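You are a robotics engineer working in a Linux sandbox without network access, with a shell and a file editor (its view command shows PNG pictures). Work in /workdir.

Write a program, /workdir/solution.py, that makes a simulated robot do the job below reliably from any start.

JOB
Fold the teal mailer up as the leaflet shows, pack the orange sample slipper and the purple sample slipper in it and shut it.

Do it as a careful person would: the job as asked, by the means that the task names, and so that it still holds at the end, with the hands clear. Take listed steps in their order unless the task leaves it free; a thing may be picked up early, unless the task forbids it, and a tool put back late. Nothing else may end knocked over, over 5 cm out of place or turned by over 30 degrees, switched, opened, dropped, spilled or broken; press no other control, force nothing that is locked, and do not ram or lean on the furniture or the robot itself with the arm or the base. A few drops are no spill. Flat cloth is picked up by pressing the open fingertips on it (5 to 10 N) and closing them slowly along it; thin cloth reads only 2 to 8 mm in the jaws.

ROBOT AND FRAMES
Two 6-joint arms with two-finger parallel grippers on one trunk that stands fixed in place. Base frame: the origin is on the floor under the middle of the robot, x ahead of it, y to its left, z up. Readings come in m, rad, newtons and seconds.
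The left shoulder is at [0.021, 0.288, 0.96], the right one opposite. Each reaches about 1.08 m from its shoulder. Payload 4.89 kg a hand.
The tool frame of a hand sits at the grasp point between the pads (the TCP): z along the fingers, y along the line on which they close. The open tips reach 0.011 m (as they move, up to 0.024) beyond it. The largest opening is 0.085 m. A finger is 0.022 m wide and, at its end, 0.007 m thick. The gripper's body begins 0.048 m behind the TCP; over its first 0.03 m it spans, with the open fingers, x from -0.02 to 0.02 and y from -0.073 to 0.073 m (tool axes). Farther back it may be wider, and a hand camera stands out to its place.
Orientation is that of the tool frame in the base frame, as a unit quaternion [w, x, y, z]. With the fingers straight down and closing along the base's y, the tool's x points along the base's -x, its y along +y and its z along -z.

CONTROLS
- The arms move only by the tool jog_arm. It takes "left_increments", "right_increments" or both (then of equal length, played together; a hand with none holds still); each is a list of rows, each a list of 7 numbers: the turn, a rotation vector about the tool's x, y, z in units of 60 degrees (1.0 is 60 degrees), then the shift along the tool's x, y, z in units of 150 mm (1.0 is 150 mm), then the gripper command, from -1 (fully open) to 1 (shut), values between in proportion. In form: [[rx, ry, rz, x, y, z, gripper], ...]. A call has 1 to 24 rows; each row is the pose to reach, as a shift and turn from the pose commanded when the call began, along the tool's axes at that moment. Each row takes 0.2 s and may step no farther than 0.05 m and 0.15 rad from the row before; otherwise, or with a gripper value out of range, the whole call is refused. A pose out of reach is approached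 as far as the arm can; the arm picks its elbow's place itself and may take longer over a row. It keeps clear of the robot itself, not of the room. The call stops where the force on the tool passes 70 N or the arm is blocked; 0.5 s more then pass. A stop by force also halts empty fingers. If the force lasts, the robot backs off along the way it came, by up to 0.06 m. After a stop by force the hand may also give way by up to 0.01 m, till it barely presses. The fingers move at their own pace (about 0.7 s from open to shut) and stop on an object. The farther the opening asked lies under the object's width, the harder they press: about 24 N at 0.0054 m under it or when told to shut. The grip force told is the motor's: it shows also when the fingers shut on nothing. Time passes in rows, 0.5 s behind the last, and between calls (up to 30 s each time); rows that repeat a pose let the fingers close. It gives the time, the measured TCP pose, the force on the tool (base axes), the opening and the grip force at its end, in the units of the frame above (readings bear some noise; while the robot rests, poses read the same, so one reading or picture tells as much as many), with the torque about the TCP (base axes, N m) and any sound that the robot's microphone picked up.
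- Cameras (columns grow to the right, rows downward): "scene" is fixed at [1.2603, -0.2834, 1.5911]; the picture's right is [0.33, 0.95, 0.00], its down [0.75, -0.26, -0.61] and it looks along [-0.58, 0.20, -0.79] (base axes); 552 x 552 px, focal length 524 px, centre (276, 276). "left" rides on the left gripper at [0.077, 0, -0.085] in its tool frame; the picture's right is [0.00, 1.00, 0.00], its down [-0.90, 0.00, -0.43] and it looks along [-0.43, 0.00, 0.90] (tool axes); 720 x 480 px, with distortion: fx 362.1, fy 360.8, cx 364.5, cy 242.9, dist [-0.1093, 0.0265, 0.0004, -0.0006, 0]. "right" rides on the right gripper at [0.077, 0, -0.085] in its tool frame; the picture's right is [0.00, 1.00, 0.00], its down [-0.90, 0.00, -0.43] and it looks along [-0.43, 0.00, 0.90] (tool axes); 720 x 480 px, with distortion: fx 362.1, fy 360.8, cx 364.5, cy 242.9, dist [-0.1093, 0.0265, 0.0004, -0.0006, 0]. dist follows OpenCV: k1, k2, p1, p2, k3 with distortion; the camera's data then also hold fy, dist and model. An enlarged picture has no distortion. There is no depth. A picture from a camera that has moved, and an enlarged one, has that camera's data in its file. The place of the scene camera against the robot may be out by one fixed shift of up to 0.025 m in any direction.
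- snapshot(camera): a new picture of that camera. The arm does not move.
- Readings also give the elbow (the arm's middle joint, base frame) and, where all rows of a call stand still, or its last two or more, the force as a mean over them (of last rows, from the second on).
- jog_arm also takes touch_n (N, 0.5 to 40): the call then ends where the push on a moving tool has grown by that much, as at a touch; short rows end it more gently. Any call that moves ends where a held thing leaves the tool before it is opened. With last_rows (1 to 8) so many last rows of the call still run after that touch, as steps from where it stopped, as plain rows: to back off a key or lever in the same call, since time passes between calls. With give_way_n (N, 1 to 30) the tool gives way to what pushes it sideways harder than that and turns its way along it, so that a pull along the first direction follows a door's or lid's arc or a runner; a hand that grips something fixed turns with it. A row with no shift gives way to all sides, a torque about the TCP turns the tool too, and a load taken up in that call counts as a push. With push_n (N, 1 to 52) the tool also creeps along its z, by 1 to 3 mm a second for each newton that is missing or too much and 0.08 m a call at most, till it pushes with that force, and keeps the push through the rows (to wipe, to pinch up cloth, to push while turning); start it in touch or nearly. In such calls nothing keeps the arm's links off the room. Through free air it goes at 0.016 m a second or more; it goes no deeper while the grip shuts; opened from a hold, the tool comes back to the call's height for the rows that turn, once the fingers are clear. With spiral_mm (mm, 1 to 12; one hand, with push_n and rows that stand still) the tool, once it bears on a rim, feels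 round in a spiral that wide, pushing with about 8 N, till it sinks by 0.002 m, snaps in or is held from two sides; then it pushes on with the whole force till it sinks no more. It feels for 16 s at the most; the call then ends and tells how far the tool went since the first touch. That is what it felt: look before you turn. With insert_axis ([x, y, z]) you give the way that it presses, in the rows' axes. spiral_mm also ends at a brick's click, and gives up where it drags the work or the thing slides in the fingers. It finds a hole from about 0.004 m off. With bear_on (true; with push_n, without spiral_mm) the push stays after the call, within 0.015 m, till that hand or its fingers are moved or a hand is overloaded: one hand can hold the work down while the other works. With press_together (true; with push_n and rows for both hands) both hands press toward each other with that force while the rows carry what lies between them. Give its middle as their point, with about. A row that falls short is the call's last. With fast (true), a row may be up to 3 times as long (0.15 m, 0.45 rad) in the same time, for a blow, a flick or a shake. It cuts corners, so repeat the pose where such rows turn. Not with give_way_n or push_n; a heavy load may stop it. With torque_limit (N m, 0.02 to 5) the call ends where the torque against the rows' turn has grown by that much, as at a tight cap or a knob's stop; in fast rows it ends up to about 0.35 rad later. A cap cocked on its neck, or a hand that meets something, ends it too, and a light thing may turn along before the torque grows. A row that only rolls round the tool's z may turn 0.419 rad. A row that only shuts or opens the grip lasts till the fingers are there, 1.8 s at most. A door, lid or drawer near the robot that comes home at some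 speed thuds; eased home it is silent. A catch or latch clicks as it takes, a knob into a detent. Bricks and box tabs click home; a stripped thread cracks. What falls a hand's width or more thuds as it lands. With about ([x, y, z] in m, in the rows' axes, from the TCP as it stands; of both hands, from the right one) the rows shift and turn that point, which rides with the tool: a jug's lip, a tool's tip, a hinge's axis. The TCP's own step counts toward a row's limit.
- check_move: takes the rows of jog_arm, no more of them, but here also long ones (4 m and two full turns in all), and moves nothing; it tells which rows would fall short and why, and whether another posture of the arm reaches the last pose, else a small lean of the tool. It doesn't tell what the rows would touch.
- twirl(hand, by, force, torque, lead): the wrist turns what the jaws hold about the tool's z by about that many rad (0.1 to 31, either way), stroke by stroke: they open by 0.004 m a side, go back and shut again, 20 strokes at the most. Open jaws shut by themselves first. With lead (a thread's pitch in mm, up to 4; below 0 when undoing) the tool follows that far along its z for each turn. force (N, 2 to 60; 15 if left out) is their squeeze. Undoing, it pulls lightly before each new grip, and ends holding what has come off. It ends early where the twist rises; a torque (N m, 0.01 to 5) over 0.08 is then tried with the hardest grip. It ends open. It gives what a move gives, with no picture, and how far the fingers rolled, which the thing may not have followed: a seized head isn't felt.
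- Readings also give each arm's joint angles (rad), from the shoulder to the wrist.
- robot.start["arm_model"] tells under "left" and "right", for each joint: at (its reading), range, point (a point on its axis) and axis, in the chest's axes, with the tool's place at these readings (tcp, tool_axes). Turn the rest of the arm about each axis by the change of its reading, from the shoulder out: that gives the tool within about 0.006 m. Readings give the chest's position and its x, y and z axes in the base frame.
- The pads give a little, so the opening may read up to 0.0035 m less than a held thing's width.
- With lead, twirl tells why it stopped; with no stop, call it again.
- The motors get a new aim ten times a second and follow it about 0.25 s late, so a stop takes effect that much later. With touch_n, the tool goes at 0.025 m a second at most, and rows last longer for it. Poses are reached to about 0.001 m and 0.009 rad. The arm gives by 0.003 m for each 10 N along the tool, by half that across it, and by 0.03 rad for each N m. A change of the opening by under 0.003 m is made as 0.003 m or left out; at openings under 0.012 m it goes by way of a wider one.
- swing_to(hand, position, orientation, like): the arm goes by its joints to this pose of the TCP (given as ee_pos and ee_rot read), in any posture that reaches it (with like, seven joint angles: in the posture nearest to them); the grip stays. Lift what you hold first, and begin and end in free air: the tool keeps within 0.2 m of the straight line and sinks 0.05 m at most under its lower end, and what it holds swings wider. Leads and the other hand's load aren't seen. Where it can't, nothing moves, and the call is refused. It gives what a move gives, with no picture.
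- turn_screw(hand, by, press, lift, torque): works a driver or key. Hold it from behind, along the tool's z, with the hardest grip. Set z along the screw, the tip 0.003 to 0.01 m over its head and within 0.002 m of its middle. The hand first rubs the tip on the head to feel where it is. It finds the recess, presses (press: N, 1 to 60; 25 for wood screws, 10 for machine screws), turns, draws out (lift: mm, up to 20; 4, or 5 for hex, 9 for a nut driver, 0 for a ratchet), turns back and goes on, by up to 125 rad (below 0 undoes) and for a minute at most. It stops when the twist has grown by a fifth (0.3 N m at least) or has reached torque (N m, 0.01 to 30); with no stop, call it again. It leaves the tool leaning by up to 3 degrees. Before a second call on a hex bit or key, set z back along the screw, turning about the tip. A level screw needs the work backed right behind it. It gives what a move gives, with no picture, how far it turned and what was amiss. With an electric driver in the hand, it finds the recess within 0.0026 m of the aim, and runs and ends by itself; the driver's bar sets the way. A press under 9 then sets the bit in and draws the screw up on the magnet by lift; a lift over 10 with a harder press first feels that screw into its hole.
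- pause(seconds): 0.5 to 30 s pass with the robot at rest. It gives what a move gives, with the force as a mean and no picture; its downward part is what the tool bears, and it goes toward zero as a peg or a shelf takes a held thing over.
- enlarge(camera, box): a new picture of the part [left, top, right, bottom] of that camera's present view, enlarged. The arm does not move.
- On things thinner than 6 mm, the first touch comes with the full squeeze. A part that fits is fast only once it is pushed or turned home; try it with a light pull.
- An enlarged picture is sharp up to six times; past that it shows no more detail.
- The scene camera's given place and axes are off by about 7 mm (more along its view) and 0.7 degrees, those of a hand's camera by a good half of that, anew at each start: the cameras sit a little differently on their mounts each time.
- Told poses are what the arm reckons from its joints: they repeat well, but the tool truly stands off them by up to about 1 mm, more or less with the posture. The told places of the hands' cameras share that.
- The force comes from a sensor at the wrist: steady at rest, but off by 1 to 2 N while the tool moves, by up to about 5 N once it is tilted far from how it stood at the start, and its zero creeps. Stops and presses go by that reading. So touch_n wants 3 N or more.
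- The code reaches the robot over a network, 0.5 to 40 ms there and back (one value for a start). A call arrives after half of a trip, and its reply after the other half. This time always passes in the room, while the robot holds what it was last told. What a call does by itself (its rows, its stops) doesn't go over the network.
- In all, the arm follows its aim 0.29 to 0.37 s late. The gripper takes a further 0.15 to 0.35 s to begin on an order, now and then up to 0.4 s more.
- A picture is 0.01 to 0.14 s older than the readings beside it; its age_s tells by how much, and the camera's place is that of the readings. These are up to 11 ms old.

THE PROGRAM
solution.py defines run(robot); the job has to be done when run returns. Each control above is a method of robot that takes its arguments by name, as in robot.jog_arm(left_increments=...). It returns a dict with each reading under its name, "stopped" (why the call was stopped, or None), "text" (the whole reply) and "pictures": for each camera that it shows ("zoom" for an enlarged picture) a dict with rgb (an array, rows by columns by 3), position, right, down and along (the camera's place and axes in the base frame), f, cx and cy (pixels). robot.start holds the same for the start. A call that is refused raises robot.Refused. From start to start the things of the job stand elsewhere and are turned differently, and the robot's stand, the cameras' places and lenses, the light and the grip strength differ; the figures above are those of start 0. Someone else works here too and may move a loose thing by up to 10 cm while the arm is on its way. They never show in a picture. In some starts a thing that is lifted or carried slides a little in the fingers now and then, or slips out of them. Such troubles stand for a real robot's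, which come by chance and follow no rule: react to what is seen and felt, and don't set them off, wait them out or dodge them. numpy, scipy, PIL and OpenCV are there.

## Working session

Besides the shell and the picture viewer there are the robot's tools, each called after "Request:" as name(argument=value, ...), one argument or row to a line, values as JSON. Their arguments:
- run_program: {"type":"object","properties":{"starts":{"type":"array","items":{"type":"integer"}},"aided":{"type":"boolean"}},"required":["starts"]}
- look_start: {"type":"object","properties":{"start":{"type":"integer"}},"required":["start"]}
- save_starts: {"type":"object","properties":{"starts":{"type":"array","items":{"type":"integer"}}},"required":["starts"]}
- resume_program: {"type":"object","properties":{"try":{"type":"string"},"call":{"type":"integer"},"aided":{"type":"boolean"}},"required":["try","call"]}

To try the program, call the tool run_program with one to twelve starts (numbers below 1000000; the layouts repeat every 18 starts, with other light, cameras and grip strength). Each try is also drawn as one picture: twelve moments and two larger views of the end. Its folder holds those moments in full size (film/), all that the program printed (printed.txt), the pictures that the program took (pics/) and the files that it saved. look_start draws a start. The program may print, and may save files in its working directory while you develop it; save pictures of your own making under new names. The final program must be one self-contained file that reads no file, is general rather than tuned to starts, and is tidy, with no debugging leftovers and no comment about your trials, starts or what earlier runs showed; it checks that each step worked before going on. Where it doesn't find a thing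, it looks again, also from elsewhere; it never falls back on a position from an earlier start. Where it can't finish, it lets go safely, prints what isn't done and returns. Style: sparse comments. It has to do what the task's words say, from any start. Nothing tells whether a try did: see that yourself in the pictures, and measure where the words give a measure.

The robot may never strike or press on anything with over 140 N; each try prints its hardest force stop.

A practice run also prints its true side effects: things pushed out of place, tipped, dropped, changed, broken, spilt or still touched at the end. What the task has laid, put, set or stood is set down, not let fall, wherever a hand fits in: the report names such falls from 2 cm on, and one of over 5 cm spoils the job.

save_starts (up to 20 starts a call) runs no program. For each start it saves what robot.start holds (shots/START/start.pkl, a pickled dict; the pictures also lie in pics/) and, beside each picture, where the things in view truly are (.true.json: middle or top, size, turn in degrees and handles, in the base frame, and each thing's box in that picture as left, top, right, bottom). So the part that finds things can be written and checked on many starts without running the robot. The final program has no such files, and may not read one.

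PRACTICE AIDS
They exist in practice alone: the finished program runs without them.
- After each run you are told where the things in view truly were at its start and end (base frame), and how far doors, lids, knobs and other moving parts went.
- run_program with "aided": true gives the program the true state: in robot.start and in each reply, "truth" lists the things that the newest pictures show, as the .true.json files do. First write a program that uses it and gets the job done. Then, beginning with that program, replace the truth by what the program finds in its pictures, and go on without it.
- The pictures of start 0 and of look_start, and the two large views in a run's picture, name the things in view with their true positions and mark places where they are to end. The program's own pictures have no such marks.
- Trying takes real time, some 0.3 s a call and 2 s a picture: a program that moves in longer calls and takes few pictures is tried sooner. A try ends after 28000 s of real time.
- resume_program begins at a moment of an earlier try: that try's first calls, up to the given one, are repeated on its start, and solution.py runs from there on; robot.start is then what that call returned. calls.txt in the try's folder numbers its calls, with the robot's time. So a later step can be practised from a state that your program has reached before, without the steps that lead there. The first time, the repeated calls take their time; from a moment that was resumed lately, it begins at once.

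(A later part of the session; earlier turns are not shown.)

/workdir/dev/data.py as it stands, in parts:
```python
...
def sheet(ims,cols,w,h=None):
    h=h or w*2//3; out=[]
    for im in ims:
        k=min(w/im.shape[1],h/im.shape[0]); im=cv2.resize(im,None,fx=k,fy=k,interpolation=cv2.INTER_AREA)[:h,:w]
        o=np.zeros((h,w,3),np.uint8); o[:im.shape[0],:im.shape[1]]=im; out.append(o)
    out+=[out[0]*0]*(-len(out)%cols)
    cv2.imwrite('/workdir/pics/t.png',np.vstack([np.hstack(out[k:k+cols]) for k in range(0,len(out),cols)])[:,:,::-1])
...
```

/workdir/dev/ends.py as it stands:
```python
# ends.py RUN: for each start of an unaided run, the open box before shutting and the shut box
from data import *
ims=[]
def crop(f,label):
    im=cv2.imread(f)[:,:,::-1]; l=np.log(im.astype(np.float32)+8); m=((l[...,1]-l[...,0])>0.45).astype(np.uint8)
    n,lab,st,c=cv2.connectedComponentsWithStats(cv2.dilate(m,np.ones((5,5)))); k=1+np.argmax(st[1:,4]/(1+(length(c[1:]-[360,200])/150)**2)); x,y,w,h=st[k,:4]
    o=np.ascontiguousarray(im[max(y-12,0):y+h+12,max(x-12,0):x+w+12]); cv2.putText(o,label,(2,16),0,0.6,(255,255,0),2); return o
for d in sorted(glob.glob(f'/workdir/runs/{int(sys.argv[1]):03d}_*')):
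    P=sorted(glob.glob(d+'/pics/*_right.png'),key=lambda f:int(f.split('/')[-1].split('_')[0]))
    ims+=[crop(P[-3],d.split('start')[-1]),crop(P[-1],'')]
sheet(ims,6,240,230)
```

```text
truly, at the end (base frame, m): teal mailer middle [0.521, -0.184, 0.741], turned -110.0 degrees; teal mailer right wall top middle [0.488, -0.276, 0.806], turned to 92.8 degrees (shut 90.0, open 0.0); teal mailer left wall top middle [0.553, -0.092, 0.807], turned to 88.7 degrees (shut 90.0, open 0.0); teal mailer right lid wing middle [0.49, -0.268, 0.78], turned to 90.8 degrees (shut 90.0, open 0.0); teal mailer right outer wall middle [0.486, -0.279, 0.774], turned to 89.6 degrees (shut 90.0, open 0.0); teal mailer right inner wall middle [0.489, -0.273, 0.774], turned to 86.6 degrees (shut 90.0, open 0.0); teal mailer left lid wing middle [0.55, -0.1, 0.78], turned to 90.5 degrees (shut 90.0, open 0.0); teal mailer lid middle [0.521, -0.184, 0.804], turned to 91.0 degrees (shut 90.0, open 0.0); teal mailer left outer wall middle [0.555, -0.089, 0.774], turned to 89.6 degrees (shut 90.0, open 0.0); teal mailer left inner wall middle [0.552, -0.096, 0.775], turned to 90.7 degrees (shut 90.0, open 0.0); teal mailer front wall middle [0.457, -0.161, 0.774], turned to 89.3 degrees (shut 90.0, open 0.0); teal mailer tuck flap middle [0.459, -0.162, 0.773], turned to 88.6 degrees (shut 90.0, open 0.0); teal mailer back wall middle [0.584, -0.207, 0.774], turned to 91.0 degrees (shut 90.0, open 0.0)
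truly, parts that move: teal mailer left front ear turns from 90 (shut) to 0 (open) degrees: -0 at the start, -78.9 to 166.9 on the way, 89.6 at the end; teal mailer left inner wall turns from 90 (shut) to 0 (open) degrees: 0 at the start, 0 to 110.5 on the way, 90.7 at the end; teal mailer left wall top turns from 90 (shut) to 0 (open) degrees: 0 at the start, 0 to 99.5 on the way, 88.7 at the end; teal mailer left outer wall turns from 90 (shut) to 0 (open) degrees: 0 at the start, 0 to 90.4 on the way, 89.6 at the end; teal mailer front wall turns from 90 (shut) to 0 (open) degrees: 0 at the start, 0 to 162.3 on the way, 89.3 at the end; teal mailer left back ear turns from 90 (shut) to 0 (open) degrees: 0 at the start, -76.8 to 169.1 on the way, 89.6 at the end; teal mailer left lid wing turns from 90 (shut) to 0 (open) degrees: 0 at the start, 0 to 172 on the way, 90.5 at the end; teal mailer back wall turns from 90 (shut) to 0 (open) degrees: -0 at the start, -0 to 162.6 on the way, 91 at the end
The mailer is folded, packed and shut.
```

```bash
cd /workdir; cmp solution.py dev/solution_086.py && echo same
ls runs/087_start232; sed -n '318,392p' runs/087_start232/calls.txt | cut -c1-110; ls runs/087_start232/pics | grep png | sort -n | tail -66 | tr '\n' ' '
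```

```text
same
calls.txt
film
film.png
pics
printed.txt
solution.py
318 563.7 s jog_arm
319 566.7 s jog_arm
320 567.8 s jog_arm
321 573.2 s jog_arm
322 578.7 s jog_arm
323 580.0 s jog_arm
324 580.0 s snapshot
325 580.1 s snapshot
326 580.2 s enlarge
327 582.8 s jog_arm
328 585.4 s jog_arm
329 586.9 s jog_arm
330 588.2 s jog_arm
331 589.5 s jog_arm
332 593.0 s jog_arm
333 596.9 s jog_arm
334 596.9 s snapshot
335 597.0 s snapshot
336 597.0 s enlarge
337 601.9 s jog_arm
338 601.9 s snapshot
339 601.9 s snapshot
340 602.0 s enlarge
341 603.7 s jog_arm
342 604.9 s jog_arm
343 607.4 s jog_arm
344 608.5 s jog_arm
345 613.9 s jog_arm
346 614.8 s jog_arm
347 614.9 s snapshot
348 614.9 s snapshot
349 615.0 s enlarge
350 618.9 s jog_arm
351 621.6 s jog_arm
352 623.1 s jog_arm
353 624.4 s jog_arm
354 625.7 s jog_arm
355 629.2 s jog_arm
356 629.2 s snapshot
357 629.3 s snapshot
358 629.3 s enlarge
359 633.0 s jog_arm
360 636.5 s jog_arm
361 636.6 s snapshot
362 636.6 s snapshot
363 636.7 s snapshot
364 639.0 s jog_arm
365 641.3 s jog_arm
366 641.4 s snapshot
367 641.4 s snapshot
368 641.5 s snapshot
369 644.2 s jog_arm
370 646.9 s jog_arm
371 647.0 s snapshot
372 647.0 s snapshot
373 647.1 s snapshot
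374 650.6 s jog_arm
375 654.1 s jog_arm
376 654.2 s snapshot
377 654.2 s snapshot
378 654.3 s enlarge
379 657.9 s jog_arm
380 661.4 s jog_arm
381 661.5 s snapshot
382 661.5 s snapshot
383 661.6 s snapshot
384 663.9 s jog_arm
385 666.2 s jog_arm
386 666.2 s snapshot
387 666.3 s snapshot
388 666.3 s snapshot
389 669.1 s jog_arm
390 671.8 s jog_arm
391 671.8 s snapshot
392 671.9 s snapshot
239_left.png 240_right.png 241_zoom.png 243_left.png 244_right.png 245_zoom.png 296_left.png 297_right.png 298_zoom.png 300_left.png 301_right.png 302_zoom.png 350_left.png 351_right.png 352_zoom.png 357_left.png 358_right.png 359_zoom.png 367_left.png 368_right.png 369_zoom.png 378_left.png 379_right.png 380_zoom.png 382_left.png 383_right.png 384_zoom.png 391_left.png 392_right.png 393_zoom.png 401_left.png 402_right.png 403_zoom.png 406_scene.png 407_left.png 408_right.png 411_scene.png 412_left.png 413_right.png 416_scene.png 417_left.png 418_right.png 421_left.png 422_right.png 423_zoom.png 426_scene.png 427_left.png 428_right.png 431_scene.png 432_left.png 433_right.png 436_scene.png 437_left.png 438_right.png 441_left.png 442_right.png 443_zoom.png 446_scene.png 447_left.png 448_right.png 451_scene.png 452_left.png 453_right.png 456_scene.png 457_left.png 458_right.png 
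```

```bash
cd /workdir; cmp solution.py dev/solution_086.py && echo same; cd dev && python3 ends.py 087; ls ../runs/087_start232; cat ../runs/087_start232/printed.txt; sed -n 335,375p ../runs/087_start232/calls.txt | cut -c1-260
```

```text
same
calls.txt
film
film.png
pics
printed.txt
solution.py
looking: a slipper cannot be found
looking: a slipper cannot be found
looking: a slipper cannot be found
Not done: packing the slippers, folding the left wing, folding the right wing, folding the tuck flap, shutting the lid
335 597.0 s snapshot
336 597.0 s enlarge
337 601.9 s jog_arm
338 601.9 s snapshot
339 601.9 s snapshot
340 602.0 s enlarge
341 603.7 s jog_arm
342 604.9 s jog_arm
343 607.4 s jog_arm
344 608.5 s jog_arm
345 613.9 s jog_arm
346 614.8 s jog_arm
347 614.9 s snapshot
348 614.9 s snapshot
349 615.0 s enlarge
350 618.9 s jog_arm
351 621.6 s jog_arm
352 623.1 s jog_arm
353 624.4 s jog_arm
354 625.7 s jog_arm
355 629.2 s jog_arm
356 629.2 s snapshot
357 629.3 s snapshot
358 629.3 s enlarge
359 633.0 s jog_arm
360 636.5 s jog_arm
361 636.6 s snapshot
362 636.6 s snapshot
363 636.7 s snapshot
364 639.0 s jog_arm
365 641.3 s jog_arm
366 641.4 s snapshot
367 641.4 s snapshot
368 641.5 s snapshot
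369 644.2 s jog_arm
370 646.9 s jog_arm
371 647.0 s snapshot
372 647.0 s snapshot
373 647.1 s snapshot
374 650.6 s jog_arm
375 654.1 s jog_arm
```

View /workdir/pics/t.png

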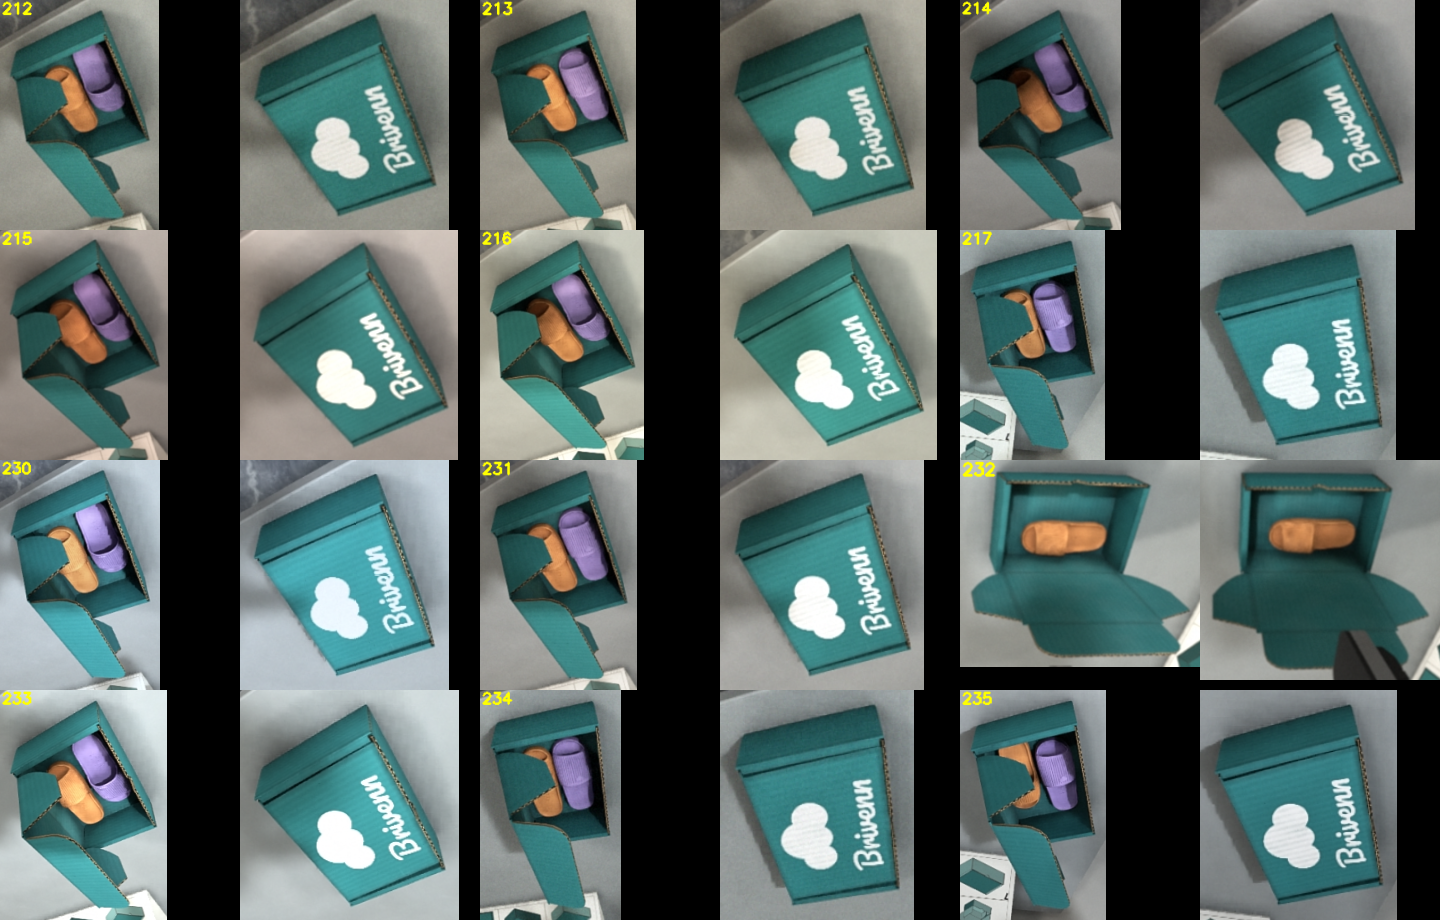

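```bash
cd /workdir/dev; ls ../runs/087_start232/pics | grep png | sed -n '1,400p' | tr '\n' ' ' | tail -c 2500; cat > v232.py <<'E'
from data import *
import glob,sys
from PIL import Image
import numpy as np
ims=[]
for n in sys.argv[1:]:
    f=glob.glob(f'/workdir/runs/087_start232/pics/{n}_*.png')[0]
    ims.append(np.array(Image.open(f).convert('RGB')))
sheet(ims,3,520)
E
python3 v232.py 382 383 384 391 392 393 401 402 403
```

```text
000_left.png 000_right.png 000_scene.png 002_scene.png 003_left.png 004_right.png 007_left.png 010_left.png 014_right.png 017_right.png 019_left.png 020_right.png 021_zoom.png 024_left.png 025_right.png 026_zoom.png 032_left.png 033_right.png 034_zoom.png 037_left.png 038_right.png 039_zoom.png 055_left.png 056_right.png 057_zoom.png 059_left.png 060_right.png 061_zoom.png 100_left.png 101_right.png 102_zoom.png 115_left.png 116_right.png 117_zoom.png 119_left.png 120_right.png 121_zoom.png 146_left.png 147_right.png 148_zoom.png 150_left.png 151_right.png 152_zoom.png 175_left.png 176_right.png 177_zoom.png 179_left.png 180_right.png 181_zoom.png 198_left.png 199_right.png 200_zoom.png 202_left.png 203_right.png 204_zoom.png 220_left.png 221_right.png 222_zoom.png 224_left.png 225_right.png 226_zoom.png 239_left.png 240_right.png 241_zoom.png 243_left.png 244_right.png 245_zoom.png 296_left.png 297_right.png 298_zoom.png 300_left.png 301_right.png 302_zoom.png 350_left.png 351_right.png 352_zoom.png 357_left.png 358_right.png 359_zoom.png 367_left.png 368_right.png 369_zoom.png 378_left.png 379_right.png 380_zoom.png 382_left.png 383_right.png 384_zoom.png 391_left.png 392_right.png 393_zoom.png 401_left.png 402_right.png 403_zoom.png 406_scene.png 407_left.png 408_right.png 411_scene.png 412_left.png 413_right.png 416_scene.png 417_left.png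 418_right.png 421_left.png 422_right.png 423_zoom.png 426_scene.png 427_left.png 428_right.png 431_scene.png 432_left.png 433_right.png 436_scene.png 437_left.png 438_right.png 441_left.png 442_right.png 443_zoom.png 446_scene.png 447_left.png 448_right.png 451_scene.png 452_left.png 453_right.png 456_scene.png 457_left.png 458_right.png 
```

View /workdir/pics/t.png

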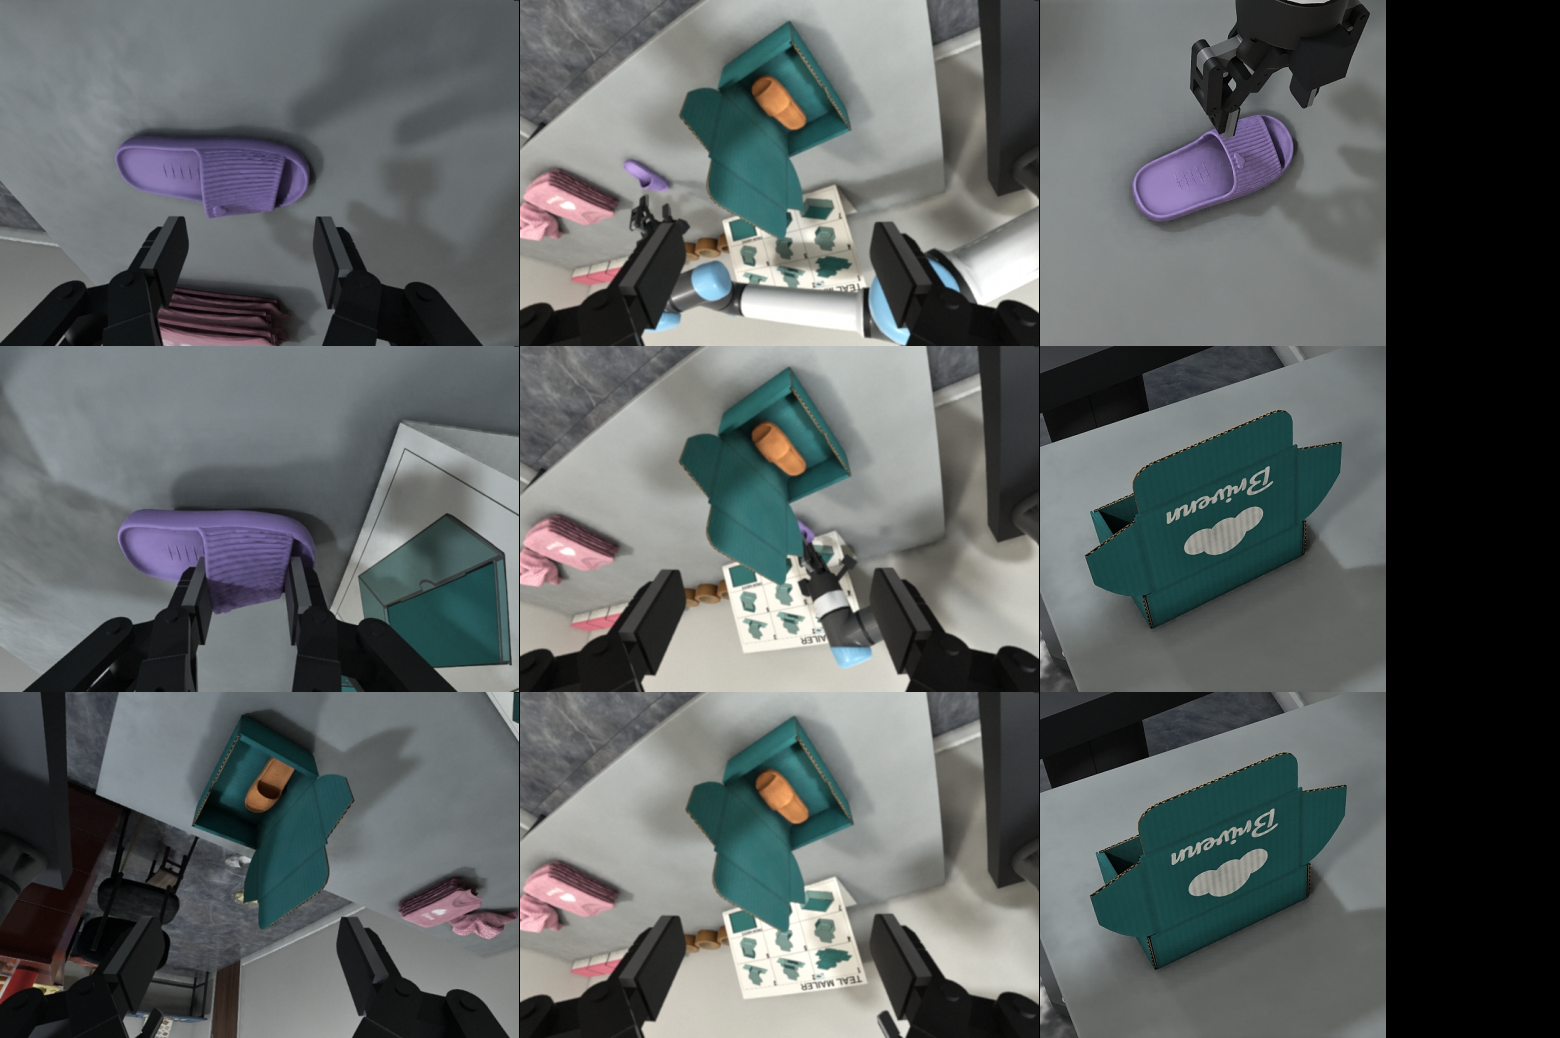

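```bash
cd /workdir; ls src; cat src/i_pack.py
```

```text
__pycache__
a_geometry.py
b_motion.py
c_paths.py
d_views.py
e_fit.py
f_sight.py
g_steps.py
h_plan.py
i_pack.py
j_job.py
from h_plan import *


SLOTS = ((16, 32), (12, -29))
FOOTBED = grid(np.linspace(-55, 55, 5), (-13, 13), [15]).reshape(-1, 3)
OVER_WALL = 85
HEIGHTS = ((20, 42), (62, OVER_WALL))
STRAYS = (np.eye(4), placed(10, 12, 0, 5), placed(0, -12, 0, -5))
GATES = [[(0, -130)], [(195, -26)], [(-195, -26)]] + [
    [(sx * 195, -26), (sx * x, 5), (sx * x, 135)] for x in (240, 270) for sx in (1, -1)]


def squeezed(grip):
    """A grip with the opening that holds the soft slipper firmly but does not squash it out of the fingers."""
    return moved(grip, width=np.interp(grip[6], [30, 60, 64, 82], [9, 32, 32, 37]))


def released(grip):
    return moved(grip, width=np.maximum(grip[..., 6] - 12, 26))


def far_off(h):
    return pose([200, -SIGN[h] * 800, 1400], 180)


class Packing(Planning):
    """Moves the slippers."""

    def __init__(self, robot):
        super().__init__(robot)
        self.dead_ends, self.retaken = [], []

    def grip_ease(self, h, name, place, grips):
        poses = carried(place, grips)
        near = np.vstack([poses, backed(poses, 45), moved(poses, UP * 20)])
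        room = self.clearance(h, near[:2 * len(poses)], far_off(OTHER[h]), skip=(name, "base"), blunt=True)
        return np.r_[room, self.ease(h, near, SLIPPERS) + 6].reshape(5, -1).min(0)

    def ways_out(self, place, height, stay):
        """Ways from a place to where a slipper hangs free: at this height, or over the mailer if it stays there."""
        box, level = self.world.box, self.world.table
        x, y, z = (np.linalg.inv(box) @ place)[:3, 3]

        def at(xy, rise):
            return placed(*apply(box, [*xy, 0])[:2], level + rise, yaw_of(place))

        if not self.world.at_mailer(place):
            return [[at((x, y), max(height, z + 18))]]
        high = max(OVER_WALL, z + 18)
        overs = [[frame(UP * (high - z)) @ place, at((x, -26), high)]]
        if is_level(place) and self.world.slipper_distance(apply(box, [0, -26, 25])) > 10:
            overs.insert(0, [at((x, y), 50), at((0, -23), 50), at((0, -26), high)])
        return overs if stay else [over + [at(gate[0], high)] + [at(xy, height) for xy in gate]
                                   for over in overs for gate in GATES]

    def way_to_bring(self, name, h, grip, start, goal, height):
        """The hand's way with a slipper, and apart from that its way into the mailer. Low ways keep over the table."""
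        world, arm, alone = self.world, self.arms[h], {"other": far_off(OTHER[h]), "skip": (name,)}
        least = min(45, *world.support([start[:3, 3], goal[:3, 3]]) - 5) if height < OVER_WALL else -np.inf

        def poses(places):
            return np.array([carried(T, grip) for T in places])

        def free(places):
            middles = np.array([T[:3, 3] for T in places])
            return (world.support(middles).min() > least and arm.solve(poses(places))[0].min() > 0
                    and self.clearance(h, poses(places), **alone)[1:].min(initial=0) > -3
                    and self.slack(h, poses(places), 10, **alone) >= 0)

        stay = world.at_mailer(start) and world.at_mailer(goal)
        if stay and is_level(start):
            places = [frame(UP * 18) @ T for T in (start, goal)]
            if free(places):
                return poses(places), poses(places[1:])
        outs, backs = (list(filter(free, self.ways_out(T, height, stay))) for T in (start, goal))
        for bulge, pace, out, back in itertools.product(BULGES[:13], (1.5, 0.6), outs, backs):
            places = between(out[-1], back[-1], 12, 160 * bulge, pace)
            if np.abs(np.diff(arm.solve(poses(places))[1])).max() > 180:
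                places = between(out[-1], back[-1], 12, 160 * bulge, pace, True)
            if free(places):
                return poses(out[:-1] + places), poses(back[::-1])
        return None

    @contextlib.contextmanager
    def loaded(self, h, grip):
        (tcp, R), arm = tcp_of(grip), self.arms[h]
        arm.load = np.c_[(FOOTBED - tcp) @ R, np.full(len(FOOTBED), 15)]
        yield
        arm.load = arm.load[:0]

    def best_move(self, name, start, goals, heights):
        """The hand, grip, goal and way with which a slipper is best taken from its start to one of these goals."""
        grips, costs = slipper_grips(not is_level(start), on_side(start))
        start, options = footing(start), []
        for h in HANDS:
            taking = np.minimum(self.grip_ease(h, name, start, grips), 10)
            for goal, turned in itertools.product(goals, (False, True)):
                k = np.flatnonzero((taking > 1) & ((grips[:, 5] > 135) == turned))
                if len(k):
                    ease = np.minimum(taking[k], self.grip_ease(h, name, goal, released(grips[k])))
                    score = np.where(ease > 1, 30 + ease - costs[k], 0)
                    options.append((score.max(), h, grips[k[score.argmax()]], goal))
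        options.sort(key=lambda option: -option[0])
        for height, (score, h, grip, goal) in itertools.product(heights, options):
            with self.loaded(h, squeezed(grip)):
                legs = score > 0 and self.way_to_bring(name, h, squeezed(grip), start, goal, height)
            if legs:
                return h, grip, goal, legs
        return None

    def reach(self, name, h, grip):
        """Brings the fingers to a slipper, after a close look at it."""
        start = self.world.slippers[name]
        self.travel(h, backed(carried(footing(start), grip), 50), (name,))
        found = self.find_slipper(name, self.views(start[None, :3, 3]))
        if found is not None:
            self.world.slippers[name] = found
        if found is None or apart(found, start) > 40 or on_side(found) != on_side(start):
            raise Trouble("the slipper has been moved")
        grip = carried(footing(found), grip)
        self.go(h, backed(grip, 50), backed(grip, 12), step=12)
        self.go(h, grip, step=6, touch_n=12)

    def take(self, name, h, grip):
        self.reach(name, h, grip)
        self.shift(h, width=squeezed(grip)[6], rest=4, loose=True)
        if not self.holding(h):
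            raise Trouble("the slipper is not in the fingers")
        self.shift(h, UP * 18, step=12)

    def shove(self, name):
        """Opens the jaws between a slipper's strap and the mailer's wall, if that makes room for a grip."""
        start = self.world.slippers[name]
        way = (start - self.world.box)[:3, 3] @ start[:3, 0] + 22
        ease = {h: self.grip_ease(h, name, start, SHOVES).clip(None, 4) for h in HANDS}
        h = max(HANDS, key=lambda h: ease[h].max())
        if way < 5 or not is_level(start) or ease[h].max() < -2:
            return False
        finger = SHOVES[ease[h].argmax()]
        self.give_room(h, carried(start, [finger, backed(finger, 60)]))
        self.reach(name, h, finger)
        across = tool_axes(self.aim[h])[:, 1]
        spread = across * 41 / (across @ start[:3, 0])
        self.shift(h, spread / 2 - way * start[:3, 0], length(spread), step=3, rest=3, loose=True)
        self.world.slippers[name] = start @ placed(3 - way, 0, 0, 0)
        self.go(h, backed(self.aim[h], 45), step=20, loose=True)
        return True

    def set_down(self, h, level):
        """Lowers the hand until the slipper bears on something."""
        self.shift(h, UP * (level - self.aim[h][2]), step=5, touch_n=4)
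        if self.aim[h][2] > level + 12:
            self.shift(h, UP * (level - self.aim[h][2]), step=5, touch_n=8)

    def move_slipper(self, name, h, grip, goal, legs):
        self.give_room(h, np.vstack([backed(legs[0][0], 60), *legs]))
        self.take(name, h, grip)
        start = self.world.slippers.pop(name)
        try:
            self.go(h, legs[0], step=25, degrees=6, rest=1)
            if len(legs[1]) > 1:
                self.confirm()
                self.go(h, legs[1])
        finally:
            if self.holding(h):
                self.set_down(h, goal[2, 3] + grip[2])
        self.world.slippers[name] = brought(start, goal)
        self.shift(h, width=self.width(h) + 10, rest=3, loose=True)
        self.shift(h, UP * 6, released(grip)[6], rest=2, loose=True)
        self.go(h, backed(self.aim[h], 45), step=20, loose=True)

    def move_aside(self, name, balls, heights, onwards=()):
        """A move to the nearest free place; with goals given, to one from which the slipper can go on to them."""
        start, places = self.world.slippers[name], self.free_places(name, balls)
        for place, yaw in itertools.product(places[:40:3] + places[40::7][:40], (0, 180)):
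            goal = place @ placed(0, 0, 0, yaw)
            move = all(apart(goal, T) > 40 for T in self.dead_ends) and self.best_move(name, start, [goal], heights)
            if move and (not onwards or all(self.best_move(name, brought(start, goal @ off), onwards, heights)
                                            for off in STRAYS)):
                return move
        return None

    def set_aside(self, name, balls):
        move = self.move_aside(name, balls, HEIGHTS[0]) or self.move_aside(name, balls, HEIGHTS[1])
        if not move:
            raise Trouble(f"the {name} slipper cannot be set aside")
        self.move_slipper(name, *move)

    def stowed(self, name):
        """A slipper that lies in the way of the lid or of the other one is laid anew, as far as that can be done."""
        world = self.world
        leaves_room = abs(world.in_box(name)[:, 1].mean()) > 21 or all(map(world.packed, SLIPPERS))
        return world.packed(name) and (world.clear_of_lid(name) and leaves_room or self.retaken.count(name) >= 4)

    def pack(self, name):
        """Takes a slipper to its place in the mailer, or else to where it can be gripped anew."""
        world, start = self.world, self.world.slippers[name]
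        taken = [world.in_box(other)[:, 1].mean() for other in SLIPPERS if other != name and world.packed(other)]
        slots = [SLOTS[int(taken[0] > 0)]] if taken else SLOTS if world.packed(name) or on_side(start) else SLOTS[:1]
        goals = [world.box @ placed(-x * cos(yaw), y, CARD + 0.5, yaw) for x, y in slots for yaw in (0, 180)]
        card = apply(world.box, card_outline(world.folds))
        if world.packed(name):
            goals = [min(goals, key=lambda T: apart(T, start))]
            self.retaken.append(name)
            if not self.best_move(name, start, goals, HEIGHTS[0]) and self.shove(name):
                return None
        for heights in HEIGHTS:
            move = self.best_move(name, start, goals, heights)
            if not move:
                self.dead_ends.append(start)
                move = self.move_aside(name, np.c_[card, np.full(len(card), 45)], heights, goals)
            if move:
                return self.move_slipper(name, *move)
        raise Trouble(f"the {name} slipper cannot be reached")
```

```bash
cd /workdir; cat > solution.py <<'E'
import pickle
def run(robot):
    s = robot.start
    print(s["text"][:1500])
    for cam in ("left", "right", "scene"):
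        r = robot.snapshot(camera=cam)
        for t in (r.get("truth") or []):
            if "slipper" in str(t):
                print(cam, str(t)[:400])
    raise RuntimeError("inspection only")
E
cat src/b_motion.py
```

```text
from a_geometry import *


SLIPPER_HALF = np.array([69.5, 27.5])
SOLE = np.array([(k * x, k * y * side, z) for side in (-1, 1) for k, z in ((0.96, 1), (1, 14)) for x, y in (
    (-69, 5), (-65, 14), (-55, 21), (-40, 23), (28, 27), (50, 24), (60, 19), (66, 12), (69, 3))])
STRAP = np.array([(x, half * cos(a), 14 + rise * sin(a)) for x, half, rise in ((-8, 24, 0), (8, 26, 27), (54, 22, 10))
                  for a in range(0, 181, 20)])
LEAFLET_WIDTH, LEAFLET_HEIGHT, LEAFLET_SLOPE = 420.0, 265.0, 62.0
TABLE_WIDTH = 770.0


def slipper_gap(T, points):
    p = np.abs((points - T[:3, 3]) @ T[:3, :3] - [0, 0, 21]) - [*SLIPPER_HALF - 12, 9]
    return length(p.clip(0)) - 12


def gap_between(balls, others):
    balls, others = balls.reshape(-1, 4), others.reshape(-1, 4)
    return (cdist(balls[:, :3], others[:, :3]) - others[:, 3] - balls[:, 3:]).min()


class World:
    """What is known of the table and the things on it. The leaflet's frame lies under its front edge."""

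    def __init__(self):
        self.box, self.folds = np.eye(4), dict.fromkeys(PANELS, 0.0)
        self.leaflet, self.corner, self.slippers = None, None, {}

    @property
    def table(self):
        return self.box[2, 3]

    def over_base(self, point, margin=0):
        return bool(outside(PANELS["base"][3], apply(np.linalg.inv(self.box), point)[:2]) < margin)

    def at_mailer(self, T):
        """Whether a slipper in this place lies in the mailer or leans on it."""
        return self.over_base(T[:3, 3], 10 if is_level(T) else 80)

    def in_box(self, name):
        return apply(np.linalg.inv(self.box) @ self.slippers[name], np.vstack([SOLE, STRAP]))

    def packed(self, name):
        return (np.abs(self.in_box(name)) < [HALF_X + 3, HALF_Y + 12, WALL + 10]).all()

    def clear_of_lid(self, name):
        points = self.in_box(name)
        return np.abs(points[:, 0]).max() < WING_X + 4 and points[:, 1].min() > 4 - HALF_Y and points[:, 2].max() < WALL

    def move_box(self, box):
        for name in filter(self.packed, self.slippers):
            self.slippers[name] = box @ np.linalg.inv(self.box) @ self.slippers[name]
        self.box = box

    def room_distance(self, points):
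        p = apply(np.linalg.inv(self.leaflet), points)
        face = p[..., 2] * cos(LEAFLET_SLOPE) - p[..., 1] * sin(LEAFLET_SLOPE)
        leaflet = np.hypot(np.maximum(np.maximum(face, p[..., 2] - LEAFLET_HEIGHT), -p[..., 1]).clip(0),
                           (np.abs(p[..., 0]) - LEAFLET_WIDTH / 2).clip(0))
        wall = TABLE_WIDTH + 20 - apply(np.linalg.inv(self.corner), points)[..., 1]
        beam = np.hypot((points[..., 0] - 180).clip(0), (points[..., 2] - 810).clip(0))
        post = length(points[..., :2] - [20, 0]) - 35
        return np.minimum.reduce([leaflet, wall, beam, post])

    def slipper_distance(self, points, skip=()):
        return np.minimum.reduce([np.full(points.shape[:-1], 1e3)] + [
            slipper_gap(T, points) for name, T in self.slippers.items() if name not in skip])

    def things_distance(self, points, folds=None, skip=()):
        nearest = np.minimum(points[..., 2] - self.table, self.slipper_distance(points, skip))
        local = apply(np.linalg.inv(self.box), points)
        near = length(local - [0, 40, 0]) < 400
        if "box" not in skip:
            card = card_distance(local[near], panel_frames(folds or self.folds), skip)
            nearest[near] = np.minimum(nearest[near], card)
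        return nearest

    def support(self, points):
        """How far points lie inside the table's free edges."""
        return apply(np.linalg.inv(self.corner), points)[..., :2].min(-1)


class Motion:
    """Moves the hands. Poses are given in the base frame."""

    def __init__(self, robot):
        self.robot, self.reading, self.world = robot, robot.start, World()
        chest = np.array(robot.start["chest position"]) * 1000
        self.arms = {h: Arm(robot.start["arm_model"][h], chest) for h in HANDS}
        self.aim = {h: self.measured(h) for h in HANDS}
        self.random, self.clicks = np.random.default_rng(0), 0

    def call(self, name, **arguments):
        reply = getattr(self.robot, name)(**arguments)
        self.clicks += reply["text"].partition("heard")[2].count("click")
        if "left_ee_pos" in reply:
            self.reading = reply
        return reply

    def tool(self, h):
        w, x, y, z = self.reading[h + "_ee_rot"]
        return frame(np.array(self.reading[h + "_ee_pos"]) * 1000, Rotation.from_quat([x, y, z, w]).as_matrix())

    def width(self, h):
        return float(np.clip(self.reading[h + "_width"] * 1000, 0, 85))

    def holding(self, h):
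        return self.width(h) > self.aim[h][6] + 0.8 and self.reading[h + "_grasp_force"] > 2.5

    def measured(self, h):
        T, width = self.tool(h), self.width(h)
        return pose_from_axes(T[:3, 3] + T[:3, 2] * finger_length(width), T[:3, :3], width)

    def force(self, h):
        return np.array(self.reading.get(h + "_mean force", self.reading[h + "_ft_force"]))

    def rows(self, paths, step, degrees):
        """Cuts the hands' paths, which have as many poses each, into rows of like timing."""
        full = {}
        for h, path in paths.items():
            full[h] = np.vstack([self.aim[h], path])
            full[h][:, 5] = np.unwrap(full[h][:, 5], period=360)
        counts = 1
        for path in full.values():
            shift, turned = np.diff(tcp_of(path)[0], axis=0), np.diff(path[:, 3:6], axis=0)
            angle = length(turned[:, :2]) + np.abs(turned[:, 2])
            counts = np.maximum(counts, np.ceil(np.maximum(length(shift) / step, angle / degrees) - 1e-6))
        return {h: np.concatenate([a + (b - a) * (np.arange(1, n + 1) / n)[:, None]
                                   for a, b, n in zip(path[:-1], path[1:], counts)]) for h, path in full.items()}

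    def play(self, paths, step=40, degrees=7.5, rest=0, loose=False, **options):
        """Runs the paths and tells whether a touch ended them. With loose, what slides out of the fingers may go."""
        rows = {h: np.vstack([r] + [r[-1]] * rest) for h, r in self.rows(paths, step, degrees).items()}
        count = len(rows[next(iter(rows))])
        for first in range(0, count, 24):
            increments = {}
            for h in rows:
                part = rows[h][first:first + 24]
                (tcp, R), (tcp0, R0) = tcp_of(part), tcp_of(self.aim[h])
                increments[h + "_increments"] = np.c_[
                    Rotation.from_matrix(R0.T @ R).as_rotvec() / (np.pi / 3), (tcp - tcp0) @ R0 / 150,
                    np.clip(1 - 2 * part[:, 6] / 85, -1, 1)].tolist()
            reply = self.call("jog_arm", **increments, **options)
            self.aim.update({h: r[first:first + 24][-1] for h, r in rows.items()})
            why = reply["stopped"] or "out of reach" * ("out of reach" in reply["text"])
            if why:
                wanted = dict(self.aim)
                for h in HANDS:
                    self.adopt(h)
                if "as much as was asked" in why:
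                    return True
                if "left the tool" not in why or not (loose or any(map(self.holding, rows))):
                    raise Trouble(f"a move was stopped ({why})")
                done = first + int(re.search(r"\d+", why)[0])
                remaining = {h: rows[h][min(done, count - 1):] if h in rows else wanted[h][None] for h in HANDS}
                return self.play(remaining, step, degrees, 0, loose and count > 1, **options)
        return False

    def adopt(self, h):
        """Takes the place where the hand stands for the one that it was sent to."""
        p, width = self.measured(h), self.aim[h][6]
        self.aim[h] = moved(p, tool_axes(p)[:, 2] * (finger_length(width) - finger_length(p[6])), width)

    def go(self, h, *path, **options):
        return self.play({h: np.vstack(path)}, **options)

    def shift(self, h, by=(0, 0, 0), width=None, **options):
        return self.go(h, moved(self.aim[h], by, width), **options)

    def clearance(self, h, path, other=None, folds=None, skip=(), blunt=False):
        """For each pose: the least room left round the arm, in mm; negative if it cannot be taken."""
        spare, roll, balls = self.arms[h].solve(path)
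        centres, radii = balls[..., :3], balls[..., 3]
        theirs = self.arms[OTHER[h]].solve(self.aim[OTHER[h]] if other is None else other)[2][0]
        arms = (cdist(centres.reshape(-1, 3), theirs[:, :3]) - theirs[:, 3]).min(1).reshape(radii.shape)
        room = self.world.room_distance(centres) - radii
        things = self.world.things_distance(centres, folds, skip) - radii
        if blunt:
            things[(radii < 8.5) & (centres[..., 2] < self.world.table + 30)] += 15
        return np.minimum.reduce([room.min(1) - 10, things.min(1), (arms - radii).min(1) - 10, spare,
                                  (171 - np.abs(roll)) * 3])

    def ease(self, h, path, skip=()):
        """Like clearance, but without regard to the mailer and the other arm."""
        spare, roll, balls = self.arms[h].solve(path)
        centres = balls[..., :3]
        room = np.minimum(self.world.room_distance(centres) - 15, self.world.slipper_distance(centres, skip))
        return np.minimum.reduce([(room - balls[..., 3]).min(1), spare - 8, (166 - np.abs(roll)) * 3])

    def slack(self, h, way, margin, **options):
        """By how much a way keeps more than this margin of room round the arm. Less will do near its ends."""
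        dense = resample(np.c_[way[:, :5], np.unwrap(way[:, 5], period=360), way[:, 6]], 12, 6)
        if np.abs(self.arms[h].solve(dense)[1]).max() > 174:
            return -np.inf
        gone, room = np.r_[0, np.cumsum(length(np.diff(dense[:, :6], axis=0)))], self.clearance(h, dense, **options)
        near_ends = np.minimum(room[0] + 0.15 * gone, room[-1] + 0.15 * (gone[-1] - gone)) - 3
        return (room - np.minimum(near_ends, margin)).min()

    def route(self, h, goal, skip=(), margin=22):
        """Finds a way through free air: back out, cross over at some height, and go in."""
        start = self.aim[h]
        if self.clearance(h, goal, skip=skip)[0] < -6:
            raise NoWay(f"the {h} hand has no room at its goal")

        def legs(p, height, along_tool, out):
            way = -tool_axes(p)[:, 2] if along_tool else UP
            rise = max(self.world.table + height - p[2], 0)
            first = moved(p, way * min(rise / way[2], out))
            return [first, moved(first, UP * max(self.world.table + height - first[2], 0))]

        def candidates():
            for height in (0, 45, 100, 160, 230, 300):
                for a, b in ((0, 0), (1, 1), (0, 1), (1, 0))[:4 if height else 1]:
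                    yield legs(start, height, a, 90), legs(goal, height, b, 90), None
            for _ in range(150):
                height, a, b = self.random.uniform(20, 330), *self.random.integers(0, 2, 2)
                first, last = (legs(p, height, k, self.random.uniform(20, 150)) for p, k in ((start, a), (goal, b)))
                for leg in (first, last):
                    leg[1] = moved(leg[1], np.r_[self.random.normal(0, 50, 2), 0])
                yield first, last, np.r_[self.random.normal(0, 80, 2), self.random.uniform(0, 60)]
            for _ in range(100):
                stoop = np.r_[self.random.normal(0, 130, 2), -abs(goal[2] - start[2]) / 2]
                yield [start, start], [goal, goal], stoop

        best, near = (-np.inf, None), wrap(goal[5] - start[5])
        for first, last, detour in candidates():
            for turned in (near, near - 360 * np.sign(near)):
                tail = np.vstack([last[::-1], goal])
                tail[:, 5] = start[5] + turned
                middle = (first[1] + tail[0]) / 2
                if detour is not None:
                    middle = moved(middle, detour) * [1, 1, 1, 0.3, 0.3, 1, 1]
                way = resample(np.vstack([start, *first, middle, tail]), 1e9, 90)
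                best = max(best, (self.slack(h, way, margin, skip=skip), way), key=lambda found: found[0])
            if best[0] >= 0:
                break
        if best[0] < -margin / 2:
            raise NoWay(f"no free way for the {h} hand")
        way = best[1]
        return way[np.r_[True, length(np.diff(way, axis=0)) > 1e-6]]

    def travel(self, h, goal, skip=()):
        self.go(h, self.route(h, goal, skip), rest=1)
        if length(tcp_of(self.measured(h))[0] - tcp_of(self.aim[h])[0]) > 3:
            self.adopt(h)
            self.go(h, goal, step=10, rest=1)
```

Request:
resume_program(
  try="087_start232",
  call=350,
  aided=true,
)

```text
start 232: the program crashed; ended at 619 s after 3 calls; force stops 0; side effects: gift sample purple is still touched; picture: runs/088_start232/film.png
truly, at the start (base frame, m): teal mailer middle [0.693, -0.048, 0.741], turned 56.0 degrees; orange sample slipper middle [0.363, 0.027, 0.761], turned -125.0 degrees; teal mailer inside top [0.69, -0.046, 0.743], turned 56.0 degrees; purple sample slipper middle [0.947, -0.03, 0.761], turned -10.0 degrees; mailer leaflet middle [0.765, 0.386, 0.873], turned -3.0 degrees; teal mailer left inner wall middle [0.578, -0.217, 0.741], turned to 0.0 degrees (shut 90.0, open 0.0); teal mailer left front ear middle [0.703, -0.209, 0.741], turned to -0.0 degrees (shut 90.0, open 0.0); teal mailer right lid wing middle [0.592, 0.158, 0.741], turned to 0.0 degrees (shut 90.0, open 0.0); teal mailer left wall top middle [0.598, -0.188, 0.741], turned to 0.0 degrees (shut 90.0, open 0.0); teal mailer right back ear middle [0.683, 0.113, 0.741], turned to 0.0 degrees (shut 90.0, open 0.0); teal mailer left outer wall middle [0.618, -0.159, 0.741], turned to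 0.0 degrees (shut 90.0, open 0.0); teal mailer right inner wall middle [0.808, 0.121, 0.741], turned to 0.0 degrees (shut 90.0, open 0.0); teal mailer lid middle [0.529, 0.063, 0.741], turned to -0.0 degrees (shut 90.0, open 0.0); teal mailer right wall top middle [0.788, 0.092, 0.741], turned to 0.0 degrees (shut 90.0, open 0.0); teal mailer tuck flap middle [0.451, 0.117, 0.741], turned to 0.0 degrees (shut 90.0, open 0.0); teal mailer right outer wall middle [0.768, 0.062, 0.741], turned to 0.0 degrees (shut 90.0, open 0.0)
truly, at the end (base frame, m): teal mailer middle [0.485, -0.035, 0.741], turned -90.0 degrees; orange sample slipper middle [0.516, -0.02, 0.764], turned -177.0 degrees; purple sample slipper middle [0.457, -0.05, 0.813], turned -1.0 degrees; teal mailer front wall middle [0.417, -0.035, 0.774], turned to 89.3 degrees (shut 90.0, open 0.0); teal mailer left wall top middle [0.485, 0.062, 0.807], turned to 90.4 degrees (shut 90.0, open 0.0); teal mailer left front ear middle [0.447, 0.062, 0.773], turned to 89.6 degrees (shut 90.0, open 0.0); teal mailer left inner wall middle [0.485, 0.059, 0.774], turned to 89.0 degrees (shut 90.0, open 0.0); teal mailer left outer wall middle [0.485, 0.066, 0.774], turned to 89.6 degrees (shut 90.0, open 0.0); teal mailer lid middle [0.553, -0.035, 0.872], turned to 0.5 degrees (shut 90.0, open 0.0); teal mailer back wall middle [0.553, -0.035, 0.774], turned to 89.3 degrees (shut 90.0, open 0.0); teal mailer right wall top middle [0.485, -0.133, 0.806], turned to 92.6 degrees (shut 90.0, open 0.0); teal mailer right front ear middle [0.447, -0.133, 0.773], turned to 89.6 degrees (shut 90.0, open 0.0); teal mailer right inner wall middle [0.485, -0.129, 0.774], turned to 86.8 degrees (shut 90.0, open 0.0);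 teal mailer right outer wall middle [0.485, -0.136, 0.774], turned to 89.6 degrees (shut 90.0, open 0.0); teal mailer left lid wing middle [0.553, 0.079, 0.874], turned to 0.2 degrees (shut 90.0, open 0.0); teal mailer tuck flap middle [0.553, -0.035, 0.967], turned to 1.1 degrees (shut 90.0, open 0.0)
truly, parts that move: teal mailer left inner wall turns from 90 (shut) to 0 (open) degrees: 0 at the start, 0 to 110.7 on the way, 89 at the end; teal mailer left front ear turns from 90 (shut) to 0 (open) degrees: -0 at the start, -78.9 to 167.7 on the way, 89.6 at the end; teal mailer right lid wing turns from 90 (shut) to 0 (open) degrees: 0 at the start, 0 to 12.3 on the way, 1 at the end; teal mailer left wall top turns from 90 (shut) to 0 (open) degrees: 0 at the start, 0 to 99.4 on the way, 90.4 at the end; teal mailer right back ear turns from 90 (shut) to 0 (open) degrees: 0 at the start, -68.6 to 165.8 on the way, 89.6 at the end; teal mailer left outer wall turns from 90 (shut) to 0 (open) degrees: 0 at the start, 0 to 90.4 on the way, 89.6 at the end; teal mailer right inner wall turns from 90 (shut) to 0 (open) degrees: 0 at the start, 0 to 109.6 on the way, 86.8 at the end; teal mailer lid turns from 90 (shut) to 0 (open) degrees: -0 at the start, -10.4 to 11.2 on the way, 0.5 at the end
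t: 618.9
left_ee_pos: [0.4501, -0.0127, 0.831]
left_ee_rot: [0.13, -0.002, 0.989, -0.067]
left_ft_force: [0.1, -0.6, 0.2]
left_torque: [0.11, 0.05, 0.03]
left_width: 0.0369
left_grasp_force: 10.9
left_joint angles: [0.623, 0.414, 0.0, 2.089, 2.794, 1.613, 0.621]
left_elbow: [0.1951, 0.3149, 1.3489]
right_ee_pos: [0.3959, -0.1948, 1.1202]
right_ee_rot: [0.215, -0.457, 0.856, 0.115]
right_ft_force: [-1.5, -0.4, -0.8]
right_torque: [0.09, -0.24, -0.12]
right_width: 0.0853
right_grasp_force: 0.2
right_joint angles: [-0.014, -0.536, 0.0, 2.159, 1.908, 1.162, -0.935]
right_elbow: [-0.1571, -0.41, 1.325]
left joints allow a turn about the tool's z of: [3.665, -2.443]
chest position: [0.0001, -0.0001, 0.9599]
chest axes: [[1.0, -0.0001, 0.0001], [0.0001, 1.0, 0.0001], [-0.0001, -0.0001, 1.0]]
left {'name': 'orange sample slipper', 'centre': [0.516, -0.02, 0.764], 'size': [0.055, 0.139, 0.041], 'yaw': -177.0, 'tilt': 0, 'foot_top_z': [0.743, 0.784]}
left {'name': 'purple sample slipper', 'centre': [0.457, -0.05, 0.813], 'size': [0.055, 0.139, 0.041], 'yaw': -1.0, 'tilt': 2, 'foot_top_z': [0.789, 0.836]}
right {'name': 'orange sample slipper', 'centre': [0.516, -0.02, 0.764], 'size': [0.055, 0.139, 0.041], 'yaw': -177.0, 'tilt': 0, 'foot_top_z': [0.743, 0.784]}
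right {'name': 'purple sample slipper', 'centre': [0.457, -0.05, 0.813], 'size': [0.055, 0.139, 0.041], 'yaw': -1.0, 'tilt': 2, 'foot_top_z': [0.789, 0.836]}
scene {'name': 'orange sample slipper', 'centre': [0.516, -0.02, 0.764], 'size': [0.055, 0.139, 0.041], 'yaw': -177.0, 'tilt': 0, 'foot_top_z': [0.743, 0.784]}
scene {'name': 'purple sample slipper', 'centre': [0.457, -0.05, 0.813], 'size': [0.055, 0.139, 0.041], 'yaw': -1.0, 'tilt': 2, 'foot_top_z': [0.789, 0.836]}
Traceback (most recent call last):
  File "solution.py", line 10, in run
    raise RuntimeError("inspection only")
RuntimeError: inspection only
```

```bash
cd /workdir; cp solution.py dev/inspect_stub.py; cp dev/solution_086.py solution.py; ls runs | tail -3
```

```text
087_start234
087_start235
088_start232
```

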